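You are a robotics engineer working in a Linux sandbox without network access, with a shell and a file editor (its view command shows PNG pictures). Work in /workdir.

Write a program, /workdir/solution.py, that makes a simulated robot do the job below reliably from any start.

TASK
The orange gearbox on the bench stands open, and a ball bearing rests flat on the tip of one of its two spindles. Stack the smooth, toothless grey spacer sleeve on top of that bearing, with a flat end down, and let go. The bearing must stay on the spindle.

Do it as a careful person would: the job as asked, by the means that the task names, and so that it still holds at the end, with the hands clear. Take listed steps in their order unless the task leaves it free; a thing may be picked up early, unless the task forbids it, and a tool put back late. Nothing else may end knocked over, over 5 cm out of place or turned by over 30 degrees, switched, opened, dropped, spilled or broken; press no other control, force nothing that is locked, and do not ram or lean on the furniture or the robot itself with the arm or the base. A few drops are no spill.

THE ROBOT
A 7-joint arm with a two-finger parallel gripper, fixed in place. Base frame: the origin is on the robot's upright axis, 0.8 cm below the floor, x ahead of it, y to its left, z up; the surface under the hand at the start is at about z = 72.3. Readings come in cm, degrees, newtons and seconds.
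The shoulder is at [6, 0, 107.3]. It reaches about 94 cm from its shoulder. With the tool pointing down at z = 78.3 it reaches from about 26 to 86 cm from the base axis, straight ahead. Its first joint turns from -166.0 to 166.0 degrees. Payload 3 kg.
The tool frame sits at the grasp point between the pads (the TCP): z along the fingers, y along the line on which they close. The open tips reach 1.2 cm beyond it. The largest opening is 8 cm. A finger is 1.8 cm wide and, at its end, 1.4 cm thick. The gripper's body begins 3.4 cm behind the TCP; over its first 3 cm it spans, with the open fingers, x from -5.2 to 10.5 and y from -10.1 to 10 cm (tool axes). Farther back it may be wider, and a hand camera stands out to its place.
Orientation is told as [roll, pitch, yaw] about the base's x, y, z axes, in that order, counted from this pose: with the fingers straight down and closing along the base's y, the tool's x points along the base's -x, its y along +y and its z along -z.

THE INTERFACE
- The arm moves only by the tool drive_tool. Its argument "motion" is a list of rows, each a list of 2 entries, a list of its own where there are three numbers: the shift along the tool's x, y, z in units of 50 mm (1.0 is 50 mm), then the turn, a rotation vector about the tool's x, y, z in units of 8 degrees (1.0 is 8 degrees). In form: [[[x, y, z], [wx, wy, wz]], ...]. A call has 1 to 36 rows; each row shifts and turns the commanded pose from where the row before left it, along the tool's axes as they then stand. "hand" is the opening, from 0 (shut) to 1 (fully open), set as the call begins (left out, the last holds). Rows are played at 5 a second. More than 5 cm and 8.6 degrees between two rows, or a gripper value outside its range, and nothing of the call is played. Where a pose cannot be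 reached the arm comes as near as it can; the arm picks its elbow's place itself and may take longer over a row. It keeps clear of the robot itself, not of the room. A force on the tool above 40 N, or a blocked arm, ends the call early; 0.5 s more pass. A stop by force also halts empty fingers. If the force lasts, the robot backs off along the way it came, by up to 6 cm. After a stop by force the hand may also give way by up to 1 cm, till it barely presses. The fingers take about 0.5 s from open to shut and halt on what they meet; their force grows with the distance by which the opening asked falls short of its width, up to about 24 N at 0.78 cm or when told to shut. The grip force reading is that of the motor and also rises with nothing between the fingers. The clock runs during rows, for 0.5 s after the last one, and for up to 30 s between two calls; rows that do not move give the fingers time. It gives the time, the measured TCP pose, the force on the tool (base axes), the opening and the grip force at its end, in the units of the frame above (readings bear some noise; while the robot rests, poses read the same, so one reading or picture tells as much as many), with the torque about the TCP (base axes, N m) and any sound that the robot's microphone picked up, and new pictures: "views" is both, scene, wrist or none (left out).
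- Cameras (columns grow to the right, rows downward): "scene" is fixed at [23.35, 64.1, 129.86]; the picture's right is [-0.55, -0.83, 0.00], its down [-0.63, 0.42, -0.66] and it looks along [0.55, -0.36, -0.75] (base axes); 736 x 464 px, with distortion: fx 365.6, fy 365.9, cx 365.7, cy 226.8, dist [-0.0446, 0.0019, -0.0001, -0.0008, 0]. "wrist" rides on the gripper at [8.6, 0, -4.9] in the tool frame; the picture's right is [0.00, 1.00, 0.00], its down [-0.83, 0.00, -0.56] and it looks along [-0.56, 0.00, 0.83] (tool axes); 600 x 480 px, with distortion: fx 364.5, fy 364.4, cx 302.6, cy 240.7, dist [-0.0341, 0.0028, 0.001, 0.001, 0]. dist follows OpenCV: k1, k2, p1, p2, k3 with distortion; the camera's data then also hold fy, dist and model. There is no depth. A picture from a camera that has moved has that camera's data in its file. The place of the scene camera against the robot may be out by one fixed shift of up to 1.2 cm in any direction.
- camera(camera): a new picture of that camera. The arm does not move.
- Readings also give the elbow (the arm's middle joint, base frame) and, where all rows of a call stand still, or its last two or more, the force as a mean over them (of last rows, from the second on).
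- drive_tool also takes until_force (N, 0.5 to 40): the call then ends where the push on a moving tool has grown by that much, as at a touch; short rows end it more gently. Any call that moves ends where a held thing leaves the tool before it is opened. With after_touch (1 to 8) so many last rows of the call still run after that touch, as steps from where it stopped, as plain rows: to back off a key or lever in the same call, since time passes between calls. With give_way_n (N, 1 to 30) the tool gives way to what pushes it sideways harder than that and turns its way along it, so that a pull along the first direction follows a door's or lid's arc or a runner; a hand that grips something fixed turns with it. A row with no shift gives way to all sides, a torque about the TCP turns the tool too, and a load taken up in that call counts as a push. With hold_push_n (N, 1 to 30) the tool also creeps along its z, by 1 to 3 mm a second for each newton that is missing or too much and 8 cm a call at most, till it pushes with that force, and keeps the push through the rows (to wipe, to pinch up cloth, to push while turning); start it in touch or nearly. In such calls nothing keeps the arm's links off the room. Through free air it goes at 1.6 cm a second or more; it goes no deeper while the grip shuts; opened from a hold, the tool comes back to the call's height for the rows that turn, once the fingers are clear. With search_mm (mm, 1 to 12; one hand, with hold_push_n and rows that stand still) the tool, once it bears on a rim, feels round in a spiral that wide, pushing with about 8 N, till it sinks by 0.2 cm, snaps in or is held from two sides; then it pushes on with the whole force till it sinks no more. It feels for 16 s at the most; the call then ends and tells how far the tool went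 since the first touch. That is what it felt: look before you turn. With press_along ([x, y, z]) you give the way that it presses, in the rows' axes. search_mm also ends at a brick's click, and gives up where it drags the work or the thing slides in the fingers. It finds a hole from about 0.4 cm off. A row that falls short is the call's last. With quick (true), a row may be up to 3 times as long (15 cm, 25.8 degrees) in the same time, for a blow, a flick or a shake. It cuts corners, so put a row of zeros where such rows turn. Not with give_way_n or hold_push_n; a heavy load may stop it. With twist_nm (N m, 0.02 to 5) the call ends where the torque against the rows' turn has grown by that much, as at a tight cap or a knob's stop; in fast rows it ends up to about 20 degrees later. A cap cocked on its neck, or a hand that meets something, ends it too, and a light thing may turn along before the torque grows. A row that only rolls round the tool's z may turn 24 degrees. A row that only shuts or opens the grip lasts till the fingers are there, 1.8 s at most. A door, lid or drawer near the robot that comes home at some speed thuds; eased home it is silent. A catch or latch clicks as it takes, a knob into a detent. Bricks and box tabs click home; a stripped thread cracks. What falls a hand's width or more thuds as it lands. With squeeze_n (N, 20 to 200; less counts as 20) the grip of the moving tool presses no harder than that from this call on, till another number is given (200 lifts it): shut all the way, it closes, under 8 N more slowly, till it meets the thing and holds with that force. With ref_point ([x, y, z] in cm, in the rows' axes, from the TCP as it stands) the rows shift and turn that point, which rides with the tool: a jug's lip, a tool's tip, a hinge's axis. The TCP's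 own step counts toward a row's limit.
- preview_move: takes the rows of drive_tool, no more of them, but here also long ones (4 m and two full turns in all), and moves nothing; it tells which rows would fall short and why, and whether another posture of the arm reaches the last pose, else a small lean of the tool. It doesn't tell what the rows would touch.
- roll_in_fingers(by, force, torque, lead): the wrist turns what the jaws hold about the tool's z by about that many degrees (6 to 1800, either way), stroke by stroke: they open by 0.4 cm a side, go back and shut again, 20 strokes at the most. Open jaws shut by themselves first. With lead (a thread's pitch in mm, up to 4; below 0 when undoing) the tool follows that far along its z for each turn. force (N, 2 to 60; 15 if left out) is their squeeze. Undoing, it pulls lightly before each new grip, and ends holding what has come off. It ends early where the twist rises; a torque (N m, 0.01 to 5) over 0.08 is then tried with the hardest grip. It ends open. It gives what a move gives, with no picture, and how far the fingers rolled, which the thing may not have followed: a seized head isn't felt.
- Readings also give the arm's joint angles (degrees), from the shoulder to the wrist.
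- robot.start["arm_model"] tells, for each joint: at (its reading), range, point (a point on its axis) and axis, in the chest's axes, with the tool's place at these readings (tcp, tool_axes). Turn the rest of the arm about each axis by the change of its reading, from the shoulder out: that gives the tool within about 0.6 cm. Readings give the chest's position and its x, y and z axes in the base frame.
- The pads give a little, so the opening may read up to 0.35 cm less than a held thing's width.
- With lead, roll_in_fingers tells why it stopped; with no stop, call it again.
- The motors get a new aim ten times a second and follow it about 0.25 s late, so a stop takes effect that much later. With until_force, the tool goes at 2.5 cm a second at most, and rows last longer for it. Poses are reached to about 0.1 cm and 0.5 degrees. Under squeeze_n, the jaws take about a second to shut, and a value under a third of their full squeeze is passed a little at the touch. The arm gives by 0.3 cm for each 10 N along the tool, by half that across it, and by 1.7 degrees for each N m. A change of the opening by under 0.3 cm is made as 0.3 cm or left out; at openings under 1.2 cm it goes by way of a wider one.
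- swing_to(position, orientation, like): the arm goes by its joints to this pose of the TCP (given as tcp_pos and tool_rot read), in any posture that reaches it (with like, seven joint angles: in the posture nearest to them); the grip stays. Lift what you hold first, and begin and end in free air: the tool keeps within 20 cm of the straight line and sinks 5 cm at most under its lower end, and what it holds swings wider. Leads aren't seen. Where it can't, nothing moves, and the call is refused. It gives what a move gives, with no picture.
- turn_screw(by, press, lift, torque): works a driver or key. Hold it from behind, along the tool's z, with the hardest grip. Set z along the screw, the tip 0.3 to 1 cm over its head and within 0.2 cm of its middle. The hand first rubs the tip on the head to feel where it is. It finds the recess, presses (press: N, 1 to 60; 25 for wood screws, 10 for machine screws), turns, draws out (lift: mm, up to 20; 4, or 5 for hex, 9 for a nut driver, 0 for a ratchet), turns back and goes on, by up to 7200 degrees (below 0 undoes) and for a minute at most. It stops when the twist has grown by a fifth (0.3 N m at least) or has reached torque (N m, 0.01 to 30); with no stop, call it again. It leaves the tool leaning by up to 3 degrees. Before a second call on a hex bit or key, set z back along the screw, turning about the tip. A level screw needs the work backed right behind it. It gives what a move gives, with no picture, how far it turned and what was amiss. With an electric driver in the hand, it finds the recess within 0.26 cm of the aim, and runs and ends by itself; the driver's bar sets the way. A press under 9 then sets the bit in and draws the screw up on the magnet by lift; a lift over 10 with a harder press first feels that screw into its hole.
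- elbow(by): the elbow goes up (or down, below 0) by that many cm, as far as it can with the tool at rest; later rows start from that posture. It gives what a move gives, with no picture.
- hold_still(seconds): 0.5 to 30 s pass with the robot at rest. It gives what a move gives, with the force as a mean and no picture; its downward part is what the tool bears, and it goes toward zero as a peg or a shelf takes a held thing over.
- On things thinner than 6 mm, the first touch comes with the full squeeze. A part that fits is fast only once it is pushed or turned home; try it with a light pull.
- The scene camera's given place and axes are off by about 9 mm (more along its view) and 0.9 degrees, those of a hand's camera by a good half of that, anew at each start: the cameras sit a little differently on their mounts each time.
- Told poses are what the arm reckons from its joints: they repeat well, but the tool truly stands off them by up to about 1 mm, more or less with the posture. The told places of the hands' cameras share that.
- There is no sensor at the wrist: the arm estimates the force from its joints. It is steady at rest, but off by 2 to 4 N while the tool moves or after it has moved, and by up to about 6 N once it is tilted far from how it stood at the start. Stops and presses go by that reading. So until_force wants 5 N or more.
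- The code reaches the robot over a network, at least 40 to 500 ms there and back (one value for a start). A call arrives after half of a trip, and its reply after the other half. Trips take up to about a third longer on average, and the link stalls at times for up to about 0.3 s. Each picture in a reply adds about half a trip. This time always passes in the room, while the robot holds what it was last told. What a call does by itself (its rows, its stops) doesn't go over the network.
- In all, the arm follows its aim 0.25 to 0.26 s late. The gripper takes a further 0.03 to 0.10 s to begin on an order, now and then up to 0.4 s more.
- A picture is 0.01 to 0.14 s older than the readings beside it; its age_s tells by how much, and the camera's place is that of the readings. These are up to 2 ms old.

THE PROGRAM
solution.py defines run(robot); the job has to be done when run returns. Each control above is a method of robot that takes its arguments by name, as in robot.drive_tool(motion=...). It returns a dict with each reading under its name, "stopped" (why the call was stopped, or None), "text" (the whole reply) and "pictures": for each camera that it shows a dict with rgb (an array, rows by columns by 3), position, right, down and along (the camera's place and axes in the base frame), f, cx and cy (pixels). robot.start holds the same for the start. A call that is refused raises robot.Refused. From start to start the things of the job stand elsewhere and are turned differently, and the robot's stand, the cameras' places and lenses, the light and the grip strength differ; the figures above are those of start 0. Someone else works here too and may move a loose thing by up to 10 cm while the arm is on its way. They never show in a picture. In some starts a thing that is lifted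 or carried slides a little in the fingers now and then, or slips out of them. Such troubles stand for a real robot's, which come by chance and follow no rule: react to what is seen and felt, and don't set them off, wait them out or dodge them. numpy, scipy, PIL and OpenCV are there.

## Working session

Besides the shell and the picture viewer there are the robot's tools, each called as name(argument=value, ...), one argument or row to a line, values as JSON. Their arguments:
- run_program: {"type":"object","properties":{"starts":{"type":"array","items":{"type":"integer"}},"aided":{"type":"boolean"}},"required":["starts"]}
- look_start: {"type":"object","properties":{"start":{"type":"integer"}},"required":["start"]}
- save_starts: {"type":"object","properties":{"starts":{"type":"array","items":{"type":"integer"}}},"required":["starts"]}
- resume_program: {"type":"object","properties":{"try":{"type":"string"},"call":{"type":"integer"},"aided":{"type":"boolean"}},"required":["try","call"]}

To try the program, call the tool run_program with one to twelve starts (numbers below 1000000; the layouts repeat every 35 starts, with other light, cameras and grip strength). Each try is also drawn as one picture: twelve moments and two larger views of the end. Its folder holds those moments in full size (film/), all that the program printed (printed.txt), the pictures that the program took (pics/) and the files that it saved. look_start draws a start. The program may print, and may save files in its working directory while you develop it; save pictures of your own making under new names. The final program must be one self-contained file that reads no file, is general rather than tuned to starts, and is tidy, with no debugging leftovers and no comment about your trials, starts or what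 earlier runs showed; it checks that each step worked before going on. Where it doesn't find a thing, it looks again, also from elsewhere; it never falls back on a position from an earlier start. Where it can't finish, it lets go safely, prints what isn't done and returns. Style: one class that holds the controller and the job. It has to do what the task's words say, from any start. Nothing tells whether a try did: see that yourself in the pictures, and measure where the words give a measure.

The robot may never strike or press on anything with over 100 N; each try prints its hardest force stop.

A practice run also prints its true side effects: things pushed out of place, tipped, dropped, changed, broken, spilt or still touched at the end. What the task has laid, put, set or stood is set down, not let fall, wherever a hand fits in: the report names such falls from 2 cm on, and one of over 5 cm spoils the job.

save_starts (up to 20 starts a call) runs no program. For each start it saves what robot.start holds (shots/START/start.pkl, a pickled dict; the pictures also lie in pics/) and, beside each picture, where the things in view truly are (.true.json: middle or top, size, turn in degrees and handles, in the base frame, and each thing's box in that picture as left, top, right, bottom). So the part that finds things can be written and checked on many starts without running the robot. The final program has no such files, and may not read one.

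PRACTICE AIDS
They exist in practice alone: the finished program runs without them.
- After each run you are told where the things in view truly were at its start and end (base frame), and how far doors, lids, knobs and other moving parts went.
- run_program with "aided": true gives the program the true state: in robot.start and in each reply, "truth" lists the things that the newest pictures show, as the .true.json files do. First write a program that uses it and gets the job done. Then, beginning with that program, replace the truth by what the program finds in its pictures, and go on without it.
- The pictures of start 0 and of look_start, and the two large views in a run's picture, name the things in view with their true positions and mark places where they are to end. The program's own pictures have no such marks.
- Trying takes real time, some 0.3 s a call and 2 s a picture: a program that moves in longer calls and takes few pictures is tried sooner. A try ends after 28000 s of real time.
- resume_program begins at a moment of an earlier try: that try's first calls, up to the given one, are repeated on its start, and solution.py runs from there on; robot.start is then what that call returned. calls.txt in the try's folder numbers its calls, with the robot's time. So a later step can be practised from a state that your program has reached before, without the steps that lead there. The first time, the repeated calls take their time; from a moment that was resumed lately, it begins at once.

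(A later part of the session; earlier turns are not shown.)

run_program(
  starts=[160,161,162,163,164,165,166,167,168,169,170],
)

```text
start 160: the program ran to its end; ended at 174 s after 51 calls; force stops 0; side effects: none; picture: runs/040_start160/film.png
truly, at the start (base frame, cm): twenty-two millimetre bearing spacer middle [49.6, 33.9, 73.4], turned 125.0 degrees; ball bearing middle [80.5, 38.9, 79.1], turned 179.0 degrees; reducer pinion middle [61.4, 31.7, 73.6], turned 179.0 degrees; parts tray middle [61.4, 31.7, 73.6], turned -91.0 degrees; sockets drawer middle [45.2, 37.7, 60.7], slid to 0.0 (shut 0.0, open 33.6); new spur gear middle [59.2, 13.8, 73.3], turned 179.0 degrees
truly, at the end (base frame, cm): twenty-two millimetre bearing spacer middle [80.5, 38.9, 80.9], turned -88.0 degrees; ball bearing middle [80.5, 38.9, 79.1], turned 179.0 degrees; click wrench middle [86.2, 59.3, 95.7], turned to -0.0 degrees (shut 0.0, open 32.0); reducer pinion middle [61.4, 31.7, 73.6], turned 179.0 degrees; parts tray middle [61.4, 31.7, 73.6], turned -91.0 degrees; new spur gear middle [59.2, 13.8, 73.3], turned 179.0 degrees; reducer cover middle [99.5, 40.5, 74.1], turned -91.0 degrees; thumb screw middle [101.8, 56.1, 73.5], turned 175.0 degrees; sockets drawer middle [45.2, 37.7, 60.7], slid to 0.0 (shut 0.0, open 33.6); wiping cloth middle [98.4, 17.2, 72.4], its own corners [[92.2, 25.7, 72.4], [90.0, 11.8, 72.3], [104.2, 8.8, 72.4], [106.6, 23.2, 72.6]], 100% lying open; twenty-four-tooth timing pulley middle [60.1, 3.8, 73.3], turned 179.0 degrees
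truly, parts that move: sockets drawer slides from 0 (shut) to 336 (open) mm: 0 at the start, 0 to 0 on the way, 0 at the end; click wrench setting dial turns from 0 (shut) to 120 (open) degrees: 0 at the start, 0 to 0 on the way, 0 at the end; click wrench turns from 0 (shut) to 32 (open) degrees: -0 at the start, -0 to -0 on the way, -0 at the end; belt pluck button slides from 0 (shut) to 4 (open) mm: -0 at the start, -0 to -0 on the way, -0 at the end; fingers drawer slides from 0 (shut) to 336 (open) mm: 0 at the start, 0 to 0 on the way, 0 at the end
The spacer has slipped out of the fingers; trying again.
The spacer has slipped out of the fingers; trying again.
Done: the spacer stands on the bearing, and the hand is clear.

start 161: the program ran to its end; ended at 108 s after 34 calls; force stops 0; side effects: none; picture: runs/040_start161/film.png
truly, at the start (base frame, cm): twenty-two millimetre bearing spacer middle [36.2, 50.5, 72.3], turned 2.0 degrees; ball bearing middle [70.0, 36.4, 78.0], turned -179.0 degrees; twenty-four-tooth timing pulley middle [50.2, 23.5, 72.2], turned -179.0 degrees; new spur gear middle [49.1, 33.5, 72.2], turned -179.0 degrees; shaft coupling middle [50.4, 14.5, 73.2], turned -179.0 degrees; reducer pinion middle [50.8, 51.5, 72.5], turned -179.0 degrees; parts tray middle [50.8, 51.5, 72.5], turned -89.0 degrees; click wrench setting dial middle [76.3, 55.1, 92.9], turned to 0.0 degrees (shut 0.0, open 120.0); click wrench middle [75.2, 56.9, 94.6], turned to -0.0 degrees (shut 0.0, open 32.0)
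truly, at the end (base frame, cm): twenty-two millimetre bearing spacer middle [70.0, 36.4, 79.8], turned 117.0 degrees; ball bearing middle [70.0, 36.4, 78.0], turned -179.0 degrees; new spur gear middle [49.1, 33.5, 72.2], turned -179.0 degrees; click wrench setting dial middle [76.3, 55.1, 92.9], turned to 0.0 degrees (shut 0.0, open 120.0); click wrench middle [75.2, 56.9, 94.6], turned to -0.0 degrees (shut 0.0, open 32.0); reducer pinion middle [50.8, 51.5, 72.5], turned -179.0 degrees; parts tray middle [50.8, 51.5, 72.5], turned -89.0 degrees; twenty-four-tooth timing pulley middle [50.2, 23.5, 72.2], turned -179.0 degrees; shaft coupling middle [50.4, 14.5, 73.2], turned -179.0 degrees; reducer cover middle [89.0, 38.5, 73.0], turned -89.0 degrees; thumb screw middle [90.8, 54.2, 72.5], turned 177.0 degrees; wiping cloth middle [88.5, 15.1, 71.3], its own corners [[82.1, 23.5, 71.3], [80.2, 9.5, 71.2], [94.5, 6.9, 71.3], [96.5, 21.4, 71.5]], 100% lying open
truly, parts that move: click wrench setting dial turns from 0 (shut) to 120 (open) degrees: 0 at the start, 0 to 0 on the way, 0 at the end; click wrench turns from 0 (shut) to 32 (open) degrees: -0 at the start, -0 to -0 on the way, -0 at the end; belt pluck button slides from 0 (shut) to 4 (open) mm: -0 at the start, -0 to -0 on the way, -0 at the end
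The spacer is no longer where it was; trying again.
Done: the spacer stands on the bearing, and the hand is clear.

start 162: the program ran to its end; ended at 95 s after 25 calls; force stops 0; side effects: none; picture: runs/040_start162/film.png
truly, at the start (base frame, cm): twenty-two millimetre bearing spacer middle [33.1, 22.0, 72.0], turned 40.0 degrees; ball bearing middle [70.8, 34.3, 77.6], turned -175.0 degrees; reducer pinion middle [51.1, 42.5, 72.1], turned -175.0 degrees; parts tray middle [51.1, 42.5, 72.1], turned -85.0 degrees; new spur gear middle [50.6, 24.4, 71.8], turned -175.0 degrees; sockets drawer middle [35.7, 29.8, 59.3], slid to 0.0 (shut 0.0, open 33.6)
truly, at the end (base frame, cm): twenty-two millimetre bearing spacer middle [70.8, 34.3, 79.5], turned 142.0 degrees; ball bearing middle [70.8, 34.3, 77.6], turned -175.0 degrees; new spur gear middle [50.6, 24.4, 71.8], turned -175.0 degrees; reducer pinion middle [51.1, 42.5, 72.1], turned -175.0 degrees; parts tray middle [51.1, 42.5, 72.1], turned -85.0 degrees; twenty-four-tooth timing pulley middle [52.4, 14.5, 71.8], turned -175.0 degrees; shaft coupling middle [53.1, 5.5, 72.8], turned -175.0 degrees; reducer cover middle [89.6, 37.6, 72.6], turned -85.0 degrees; wiping cloth middle [90.6, 14.3, 70.9], its own corners [[83.7, 22.2, 70.9], [82.8, 8.2, 70.8], [97.2, 6.5, 70.9], [98.3, 21.1, 71.1]], 100% lying open
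truly, parts that move: sockets drawer slides from 0 (shut) to 336 (open) mm: 0 at the start, 0 to 0 on the way, 0 at the end; belt pluck button slides from 0 (shut) to 4 (open) mm: -0 at the start, -0 to -0 on the way, -0 at the end; click wrench turns from 0 (shut) to 32 (open) degrees: -0 at the start, -0 to -0 on the way, -0 at the end
Done: the spacer stands on the bearing, and the hand is clear.

start 163: the program ran to its end; ended at 208 s after 61 calls; force stops 0; side effects: none; picture: runs/040_start163/film.png
truly, at the start (base frame, cm): twenty-two millimetre bearing spacer middle [34.4, 30.4, 71.6], turned -161.0 degrees; ball bearing middle [83.4, 38.7, 77.3], turned 179.0 degrees; reducer pinion middle [45.7, 37.2, 71.8], turned 179.0 degrees; parts tray middle [45.7, 37.2, 71.8], turned -91.0 degrees; new spur gear middle [43.4, 19.2, 71.5], turned 179.0 degrees; twenty-four-tooth timing pulley middle [44.2, 9.2, 71.5], turned 179.0 degrees; sockets drawer middle [48.1, 37.8, 58.9], slid to 0.0 (shut 0.0, open 33.6)
truly, at the end (base frame, cm): twenty-two millimetre bearing spacer middle [83.5, 38.7, 79.1], turned 8.0 degrees; ball bearing middle [83.4, 38.7, 77.3], turned 179.0 degrees; click wrench setting dial middle [90.3, 57.1, 92.1], turned to 0.0 degrees (shut 0.0, open 120.0); click wrench middle [89.3, 59.0, 93.9], turned to -0.0 degrees (shut 0.0, open 32.0); reducer pinion middle [45.7, 37.2, 71.8], turned 179.0 degrees; parts tray middle [45.7, 37.2, 71.8], turned -91.0 degrees; reducer cover middle [102.5, 40.1, 72.3], turned -91.0 degrees; new spur gear middle [43.4, 19.2, 71.5], turned 179.0 degrees; sockets drawer middle [48.1, 37.8, 58.9], slid to 0.0 (shut 0.0, open 33.6); thumb screw middle [104.8, 55.7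, 71.7], turned 175.0 degrees; wiping cloth middle [101.2, 16.8, 70.6], its own corners [[95.0, 25.4, 70.6], [92.7, 11.5, 70.5], [106.9, 8.4, 70.6], [109.4, 22.8, 70.8]], 100% lying open
truly, parts that move: sockets drawer slides from 0 (shut) to 336 (open) mm: 0 at the start, 0 to 0 on the way, 0 at the end; click wrench setting dial turns from 0 (shut) to 120 (open) degrees: 0 at the start, 0 to 0 on the way, 0 at the end; click wrench turns from 0 (shut) to 32 (open) degrees: -0 at the start, -0 to -0 on the way, -0 at the end; belt pluck button slides from 0 (shut) to 4 (open) mm: -0 at the start, -0 to -0 on the way, -0 at the end; fingers drawer slides from 0 (shut) to 336 (open) mm: 0 at the start, 0 to 0 on the way, 0 at the end
The spacer has slipped out of the fingers; trying again.
The spacer has slipped out of the fingers; trying again.
The spacer has slipped out of the fingers; trying again.
The spacer does not sit true on the bearing; trying again.
Done: the spacer stands on the bearing, and the hand is clear.

start 164: the program ran to its end; ended at 98 s after 26 calls; force stops 0; side effects: none; picture: runs/040_start164/film.png
truly, at the start (base frame, cm): twenty-two millimetre bearing spacer middle [46.3, 40.7, 73.1], turned 151.0 degrees; ball bearing middle [67.7, 46.4, 78.8], turned -174.0 degrees; reducer pinion middle [36.2, 41.0, 73.3], turned -174.0 degrees; parts tray middle [36.2, 41.0, 73.2], turned -84.0 degrees
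truly, at the end (base frame, cm): twenty-two millimetre bearing spacer middle [67.7, 46.4, 80.6], turned 10.0 degrees; ball bearing middle [67.7, 46.4, 78.8], turned -174.0 degrees; click wrench setting dial middle [72.3, 65.5, 93.6], turned to 0.0 degrees (shut 0.0, open 120.0); click wrench middle [71.1, 67.3, 95.3], turned to -0.0 degrees (shut 0.0, open 32.0); reducer pinion middle [36.2, 41.0, 73.3], turned -174.0 degrees; parts tray middle [36.2, 41.0, 73.2], turned -84.0 degrees; reducer cover middle [86.4, 50.1, 73.7], turned -84.0 degrees; new spur gear middle [36.0, 22.9, 73.0], turned -174.0 degrees; thumb screw middle [86.9, 65.9, 73.2], turned -178.0 degrees; sockets drawer middle [32.7, 41.3, 60.4], slid to 0.0 (shut 0.0, open 33.6); wiping cloth middle [87.9, 26.8, 72.0], its own corners [[80.8, 34.6, 72.0], [80.2, 20.5, 72.0], [94.6, 19.1, 72.0], [95.4, 33.7, 72.2]], 100% lying open; twenty-four-tooth timing pulley middle [38.0, 13.1, 73.0], turned -174.0 degrees
truly, parts that move: belt pluck button slides from 0 (shut) to 4 (open) mm: -0 at the start, -0 to -0 on the way, -0 at the end; click wrench setting dial turns from 0 (shut) to 120 (open) degrees: 0 at the start, 0 to 0 on the way, 0 at the end; click wrench turns from 0 (shut) to 32 (open) degrees: -0 at the start, -0 to -0 on the way, -0 at the end; sockets drawer slides from 0 (shut) to 336 (open) mm: 0 at the start, 0 to 0 on the way, 0 at the end
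Done: the spacer stands on the bearing, and the hand is clear.

start 165: the program ran to its end; ended at 183 s after 58 calls; force stops 0; side effects: none; picture: runs/040_start165/film.png
truly, at the start (base frame, cm): twenty-two millimetre bearing spacer middle [26.9, 32.8, 71.8], turned -106.0 degrees; ball bearing middle [-1.9, 78.8, 77.5], turned -84.0 degrees; click wrench middle [-22.8, 82.0, 94.1], turned to -0.0 degrees (shut 0.0, open 32.0); reducer pinion middle [6.3, 60.6, 72.0], turned -84.0 degrees; parts tray middle [6.3, 60.6, 72.0], turned 6.0 degrees; click wrench setting dial middle [-21.1, 83.2, 92.3], turned to 0.0 degrees (shut 0.0, open 120.0)
truly, at the end (base frame, cm): twenty-two millimetre bearing spacer middle [-1.8, 78.9, 79.3], turned 110.0 degrees; ball bearing middle [-1.9, 78.8, 77.5], turned -84.0 degrees; click wrench setting dial middle [-21.1, 83.2, 92.3], turned to 0.0 degrees (shut 0.0, open 120.0); click wrench middle [-22.8, 82.0, 94.1], turned to -0.0 degrees (shut 0.0, open 32.0); reducer pinion middle [6.3, 60.6, 72.0], turned -84.0 degrees; parts tray middle [6.3, 60.6, 72.0], turned 6.0 degrees; new spur gear middle [24.4, 60.6, 71.7], turned -84.0 degrees; reducer cover middle [-5.8, 97.5, 72.5], turned 6.0 degrees; thumb screw middle [-21.6, 97.8, 71.9], turned -87.0 degrees; twenty-four-tooth timing pulley middle [34.2, 62.8, 71.7], turned -84.0 degrees; wiping cloth middle [17.5, 99.2, 70.8], its own corners [[9.8, 92.1, 70.8], [23.8, 91.6, 70.7], [25.1, 106.0, 70.8], [10.5, 106.7, 71.0]], 100% lying open; thumb screw middle [-29.1, 97.5, 71.9], turned -81.0 degrees
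truly, parts that move: click wrench turns from 0 (shut) to 32 (open) degrees: -0 at the start, -0 to -0 on the way, -0 at the end; click wrench setting dial turns from 0 (shut) to 120 (open) degrees: 0 at the start, 0 to 0 on the way, 0 at the end; sockets drawer slides from 0 (shut) to 336 (open) mm: 0 at the start, 0 to 0 on the way, 0 at the end; fingers drawer slides from 0 (shut) to 336 (open) mm: 0 at the start, 0 to 0 on the way, 0 at the end; screws drawer slides from 0 (shut) to 336 (open) mm: 0 at the start, 0 to 0 on the way, 0 at the end; flanges drawer slides from 0 (shut) to 336 (open) mm: 0 at the start, 0 to 0 on the way, 0 at the end
The spacer is no longer where it was; trying again.
The spacer has slipped out of the fingers; trying again.
The spacer has slipped out of the fingers; trying again.
Done: the spacer stands on the bearing, and the hand is clear.

start 166: the program ran to its end; ended at 94 s after 25 calls; force stops 0; side effects: none; picture: runs/040_start166/film.png
truly, at the start (base frame, cm): twenty-two millimetre bearing spacer middle [41.0, 15.4, 73.4], turned -133.0 degrees; ball bearing middle [67.1, 50.3, 79.1], turned -141.0 degrees; new spur gear middle [58.7, 27.3, 73.3], turned -141.0 degrees; twenty-four-tooth timing pulley middle [65.8, 20.2, 73.3], turned -141.0 degrees; shaft coupling middle [71.4, 13.2, 74.3], turned -141.0 degrees
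truly, at the end (base frame, cm): twenty-two millimetre bearing spacer middle [67.1, 50.3, 80.9], turned -6.0 degrees; ball bearing middle [67.1, 50.3, 79.1], turned -141.0 degrees; reducer pinion middle [48.9, 42.6, 73.6], turned -141.0 degrees; parts tray middle [48.9, 42.6, 73.5], turned -51.0 degrees; new spur gear middle [58.7, 27.3, 73.3], turned -141.0 degrees; click wrench setting dial middle [60.4, 68.8, 93.9], turned to 0.0 degrees (shut 0.0, open 120.0); click wrench middle [58.5, 69.6, 95.6], turned to -0.0 degrees (shut 0.0, open 32.0); twenty-four-tooth timing pulley middle [65.8, 20.2, 73.3], turned -141.0 degrees; shaft coupling middle [71.4, 13.2, 74.3], turned -141.0 degrees; reducer cover middle [80.7, 63.7, 74.0], turned -51.0 degrees; wiping cloth middle [94.7, 45.0, 72.4], its own corners [[84.5, 47.6, 72.4], [91.7, 35.5, 72.3], [104.6, 42.3, 72.4], [97.2, 54.9, 72.5]], 100% lying open; thumb screw middle [72.4, 77.1, 73.5], turned -145.0 degrees
truly, parts that move: click wrench setting dial turns from 0 (shut) to 120 (open) degrees: 0 at the start, 0 to 0 on the way, 0 at the end; click wrench turns from 0 (shut) to 32 (open) degrees: -0 at the start, -0 to -0 on the way, -0 at the end; sockets drawer slides from 0 (shut) to 336 (open) mm: 0 at the start, 0 to 0 on the way, 0 at the end; belt pluck button slides from 0 (shut) to 4 (open) mm: -0 at the start, -0 to -0 on the way, -0 at the end
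Done: the spacer stands on the bearing, and the hand is clear.

start 167: the program ran to its end; ended at 98 s after 27 calls; force stops 0; side effects: none; picture: runs/040_start167/film.png
truly, at the start (base frame, cm): twenty-two millimetre bearing spacer middle [29.0, 35.4, 73.2], turned 151.0 degrees; ball bearing middle [69.7, 34.5, 78.9], turned -178.0 degrees; reducer pinion middle [40.2, 31.4, 73.4], turned -178.0 degrees; parts tray middle [40.2, 31.4, 73.4], turned -88.0 degrees
truly, at the end (base frame, cm): twenty-two millimetre bearing spacer middle [69.8, 34.5, 80.7], turned -152.0 degrees; ball bearing middle [69.7, 34.5, 78.9], turned -178.0 degrees; reducer pinion middle [40.2, 31.4, 73.4], turned -178.0 degrees; parts tray middle [40.2, 31.4, 73.4], turned -88.0 degrees; new spur gear middle [38.8, 13.3, 73.1], turned -178.0 degrees; reducer cover middle [88.7, 36.9, 73.9], turned -88.0 degrees; twenty-four-tooth timing pulley middle [40.1, 3.3, 73.1], turned -178.0 degrees; wiping cloth middle [88.5, 13.5, 72.2], its own corners [[82.0, 21.8, 72.2], [80.4, 7.8, 72.1], [94.7, 5.4, 72.2], [96.5, 19.9, 72.4]], 100% lying open
truly, parts that move: belt pluck button slides from 0 (shut) to 4 (open) mm: -0 at the start, -0 to -0 on the way, -0 at the end; click wrench turns from 0 (shut) to 32 (open) degrees: -0 at the start, -0 to -0 on the way, -0 at the end
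Done: the spacer stands on the bearing, and the hand is clear.

start 168: the program ran to its end; ended at 113 s after 33 calls; force stops 0; side effects: none; picture: runs/040_start168/film.png
truly, at the start (base frame, cm): twenty-two millimetre bearing spacer middle [46.5, 34.4, 72.1], turned -49.0 degrees; ball bearing middle [15.6, 78.1, 77.8], turned -87.0 degrees; new spur gear middle [37.4, 42.0, 72.0], turned -87.0 degrees; twenty-four-tooth timing pulley middle [47.3, 43.5, 72.0], turned -87.0 degrees; shaft coupling middle [56.3, 43.9, 73.0], turned -87.0 degrees; reducer pinion middle [19.3, 43.2, 72.3], turned -87.0 degrees; parts tray middle [19.3, 43.2, 72.2], turned 3.0 degrees
truly, at the end (base frame, cm): twenty-two millimetre bearing spacer middle [15.6, 78.1, 79.6], turned 97.0 degrees; ball bearing middle [15.6, 78.1, 77.8], turned -87.0 degrees; click wrench middle [-5.0, 82.7, 94.4], turned to -0.0 degrees (shut 0.0, open 32.0); parts tray middle [19.3, 43.2, 72.2], turned 3.0 degrees; reducer cover middle [13.0, 97.0, 72.7], turned 3.0 degrees; new spur gear middle [37.4, 42.0, 72.0], turned -87.0 degrees; twenty-four-tooth timing pulley middle [47.3, 43.5, 72.0], turned -87.0 degrees
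truly, parts that move: click wrench turns from 0 (shut) to 32 (open) degrees: -0 at the start, -0 to -0 on the way, -0 at the end; belt pluck button slides from 0 (shut) to 4 (open) mm: -0 at the start, -0 to -0 on the way, -0 at the end; sockets drawer slides from 0 (shut) to 336 (open) mm: 0 at the start, 0 to 0 on the way, 0 at the end; screws drawer slides from 0 (shut) to 336 (open) mm: 0 at the start, 0 to 0 on the way, 0 at the end; flanges drawer slides from 0 (shut) to 336 (open) mm: 0 at the start, 0 to 0 on the way, 0 at the end
The spacer is no longer where it was; trying again.
Done: the spacer stands on the bearing, and the hand is clear.

start 169: the program ran to its end; ended at 97 s after 25 calls; force stops 0; side effects: none; picture: runs/040_start169/film.png
truly, at the start (base frame, cm): twenty-two millimetre bearing spacer middle [29.5, 52.0, 72.0], turned -21.0 degrees; ball bearing middle [75.3, 41.5, 77.7], turned 175.0 degrees
truly, at the end (base frame, cm): twenty-two millimetre bearing spacer middle [75.3, 41.5, 79.5], turned 66.0 degrees; ball bearing middle [75.3, 41.5, 77.7], turned 175.0 degrees; new spur gear middle [53.7, 34.5, 71.9], turned 175.0 degrees; reducer pinion middle [57.1, 52.3, 72.2], turned 175.0 degrees; parts tray middle [57.1, 52.3, 72.1], turned -95.0 degrees; twenty-four-tooth timing pulley middle [53.9, 24.5, 71.9], turned 175.0 degrees; shaft coupling middle [53.1, 15.5, 72.9], turned 175.0 degrees; reducer cover middle [94.4, 41.7, 72.6], turned -95.0 degrees; wiping cloth middle [91.6, 18.5, 71.0], its own corners [[86.1, 27.5, 71.0], [82.9, 13.8, 70.9], [96.8, 9.7, 71.0], [100.2, 24.0, 71.2]], 100% lying open; sockets drawer middle [40.0, 42.7, 59.3], slid to 0.0 (shut 0.0, open 33.6)
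truly, parts that move: belt pluck button slides from 0 (shut) to 4 (open) mm: -0 at the start, -0 to -0 on the way, -0 at the end; click wrench turns from 0 (shut) to 32 (open) degrees: -0 at the start, -0 to -0 on the way, -0 at the end; sockets drawer slides from 0 (shut) to 336 (open) mm: 0 at the start, 0 to 0 on the way, 0 at the end
Done: the spacer stands on the bearing, and the hand is clear.

start 170: the program ran to its end; ended at 108 s after 28 calls; force stops 0; side effects: none; picture: runs/040_start170/film.png
truly, at the start (base frame, cm): twenty-two millimetre bearing spacer middle [35.2, 47.7, 73.3], turned 71.0 degrees; ball bearing middle [81.8, 45.8, 79.0], turned -180.0 degrees
truly, at the end (base frame, cm): twenty-two millimetre bearing spacer middle [81.9, 45.8, 80.8], turned -92.0 degrees; ball bearing middle [81.8, 45.8, 79.0], turned -180.0 degrees; click wrench setting dial middle [88.2, 64.4, 93.8], turned to 0.0 degrees (shut 0.0, open 120.0); reducer pinion middle [59.5, 43.4, 73.5], turned -180.0 degrees; parts tray middle [59.5, 43.4, 73.4], turned -90.0 degrees; click wrench middle [87.1, 66.2, 95.6], turned to -0.0 degrees (shut 0.0, open 32.0); reducer cover middle [100.8, 47.7, 73.9], turned -90.0 degrees; thumb screw middle [102.7, 63.4, 73.4], turned 177.0 degrees; sockets drawer middle [46.5, 43.9, 60.6], slid to 0.0 (shut 0.0, open 33.6); wiping cloth middle [100.1, 24.4, 72.3], its own corners [[93.8, 32.8, 72.3], [91.8, 18.9, 72.2], [106.0, 16.1, 72.3], [108.2, 30.6, 72.5]], 100% lying open
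truly, parts that move: click wrench setting dial turns from 0 (shut) to 120 (open) degrees: 0 at the start, 0 to 0 on the way, 0 at the end; click wrench turns from 0 (shut) to 32 (open) degrees: -0 at the start, -0 to -0 on the way, -0 at the end; belt pluck button slides from 0 (shut) to 4 (open) mm: -0 at the start, -0 to -0 on the way, -0 at the end; sockets drawer slides from 0 (shut) to 336 (open) mm: 0 at the start, 0 to 0 on the way, 0 at the end; tension carriage slides from -4 (shut) to 4 (open) mm: 0 at the start, 0 to 0 on the way, 0 at the end; fingers drawer slides from 0 (shut) to 336 (open) mm: 0 at the start, 0 to 0 on the way, 0 at the end
Done: the spacer stands on the bearing, and the hand is clear.
```

```bash
cd /workdir; cmp solution.py v038.py && echo same; grep -nE 'truth|pickle|open\(|imwrite|trial' solution.py; F=$(ls runs/03[89]_*/printed.txt runs/040_*/printed.txt); echo tries $(echo "$F" | wc -l); cat $F | sort | uniq -c | sort -rn; echo starts with drops $(grep -l slipped $F | wc -l); grep -c slipped $F | grep -v ':0'
```

```text
same
tries 35
     44 The spacer has slipped out of the fingers; trying again.
     35 Done: the spacer stands on the bearing, and the hand is clear.
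     13 The spacer has to be set upright first; trying again.
     12 The spacer is no longer where it was; trying again.
      5 The spacer does not sit true on the bearing; trying again.
      1 The spacer has slid too far in the fingers; trying again.
      1 The fingers could not get down beside the spacer; trying again.
starts with drops 12
runs/038_start137/printed.txt:1
runs/038_start138/printed.txt:4
runs/038_start142/printed.txt:12
runs/038_start144/printed.txt:3
runs/038_start147/printed.txt:4
runs/039_start148/printed.txt:7
runs/039_start152/printed.txt:3
runs/039_start154/printed.txt:1
runs/039_start156/printed.txt:2
runs/040_start160/printed.txt:2
runs/040_start163/printed.txt:3
runs/040_start165/printed.txt:2
```

View /workdir/runs/040_start170/film.png

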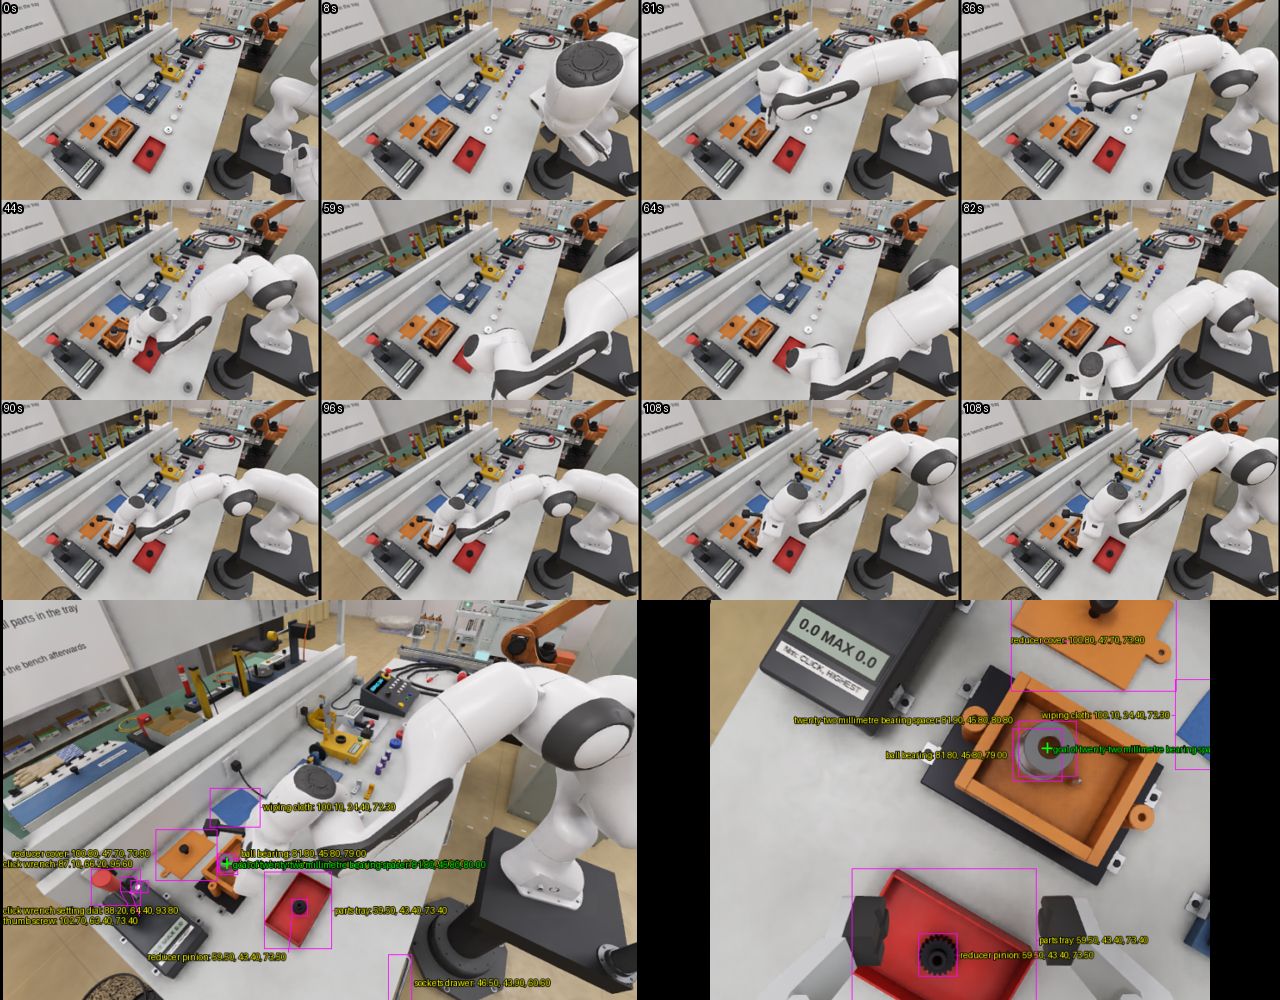

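```bash
cd /workdir && cmp solution.py v038.py && echo "identical to tested build" && python3 -c "import ast;t=ast.parse(open('solution.py').read());print([ (type(n).__name__, getattr(n,'name','')) for n in t.body if isinstance(n,(ast.ClassDef,ast.FunctionDef))])" && grep -nE "truth|pickle|open\(|imread|imwrite|np\.load" solution.py; wc -l solution.py
```

```text
identical to tested build
[('FunctionDef', 'unit'), ('FunctionDef', 'direction'), ('FunctionDef', 'normed'), ('FunctionDef', 'at_height'), ('FunctionDef', 'raised'), ('FunctionDef', 'apart'), ('FunctionDef', 'azimuth'), ('FunctionDef', 'pose_at'), ('FunctionDef', 'face_axes'), ('FunctionDef', 'rotation'), ('FunctionDef', 'tool_axes'), ('FunctionDef', 'to_polar'), ('FunctionDef', 'from_polar'), ('FunctionDef', 'drawn_in'), ('FunctionDef', 'rows_through'), ('FunctionDef', 'turn_range'), ('FunctionDef', 'eased'), ('FunctionDef', 'make_view'), ('FunctionDef', 'remount'), ('FunctionDef', 'in_camera'), ('FunctionDef', 'project'), ('FunctionDef', 'in_picture'), ('FunctionDef', 'behind_fingers'), ('FunctionDef', 'sample'), ('FunctionDef', 'slopes'), ('FunctionDef', 'tones'), ('FunctionDef', 'lightness'), ('FunctionDef', 'saturation'), ('FunctionDef', 'orange'), ('FunctionDef', 'solve_mount'), ('FunctionDef', 'rim_points'), ('FunctionDef', 'rim_profiles'), ('FunctionDef', 'vote_on_edges'), ('FunctionDef', 'settle_on_edges'), ('FunctionDef', 'fit_rims'), ('FunctionDef', 'spacer_is_at'), ('FunctionDef', 'bore_mouth'), ('FunctionDef', 'spacer_middle'), ('FunctionDef', 'grip_point'), ('FunctionDef', 'lean'), ('FunctionDef', 'level_grid'), ('FunctionDef', 'from_above'), ('FunctionDef', 'ring_mean'), ('FunctionDef', 'edge_field'), ('FunctionDef', 'circle_cover'), ('FunctionDef', 'peaks'), ('FunctionDef', 'bearing_candidates'),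 ('FunctionDef', 'face_height'), ('FunctionDef', 'spacer_candidates'), ('FunctionDef', 'mirrored_fit'), ('FunctionDef', 'well_supported'), ('FunctionDef', 'spacer_fits'), ('FunctionDef', 'bare_bench'), ('FunctionDef', 'lowest_cell'), ('FunctionDef', 'cheapest_path'), ('ClassDef', 'SpacerStacker'), ('FunctionDef', 'run')]
1050 solution.py
```

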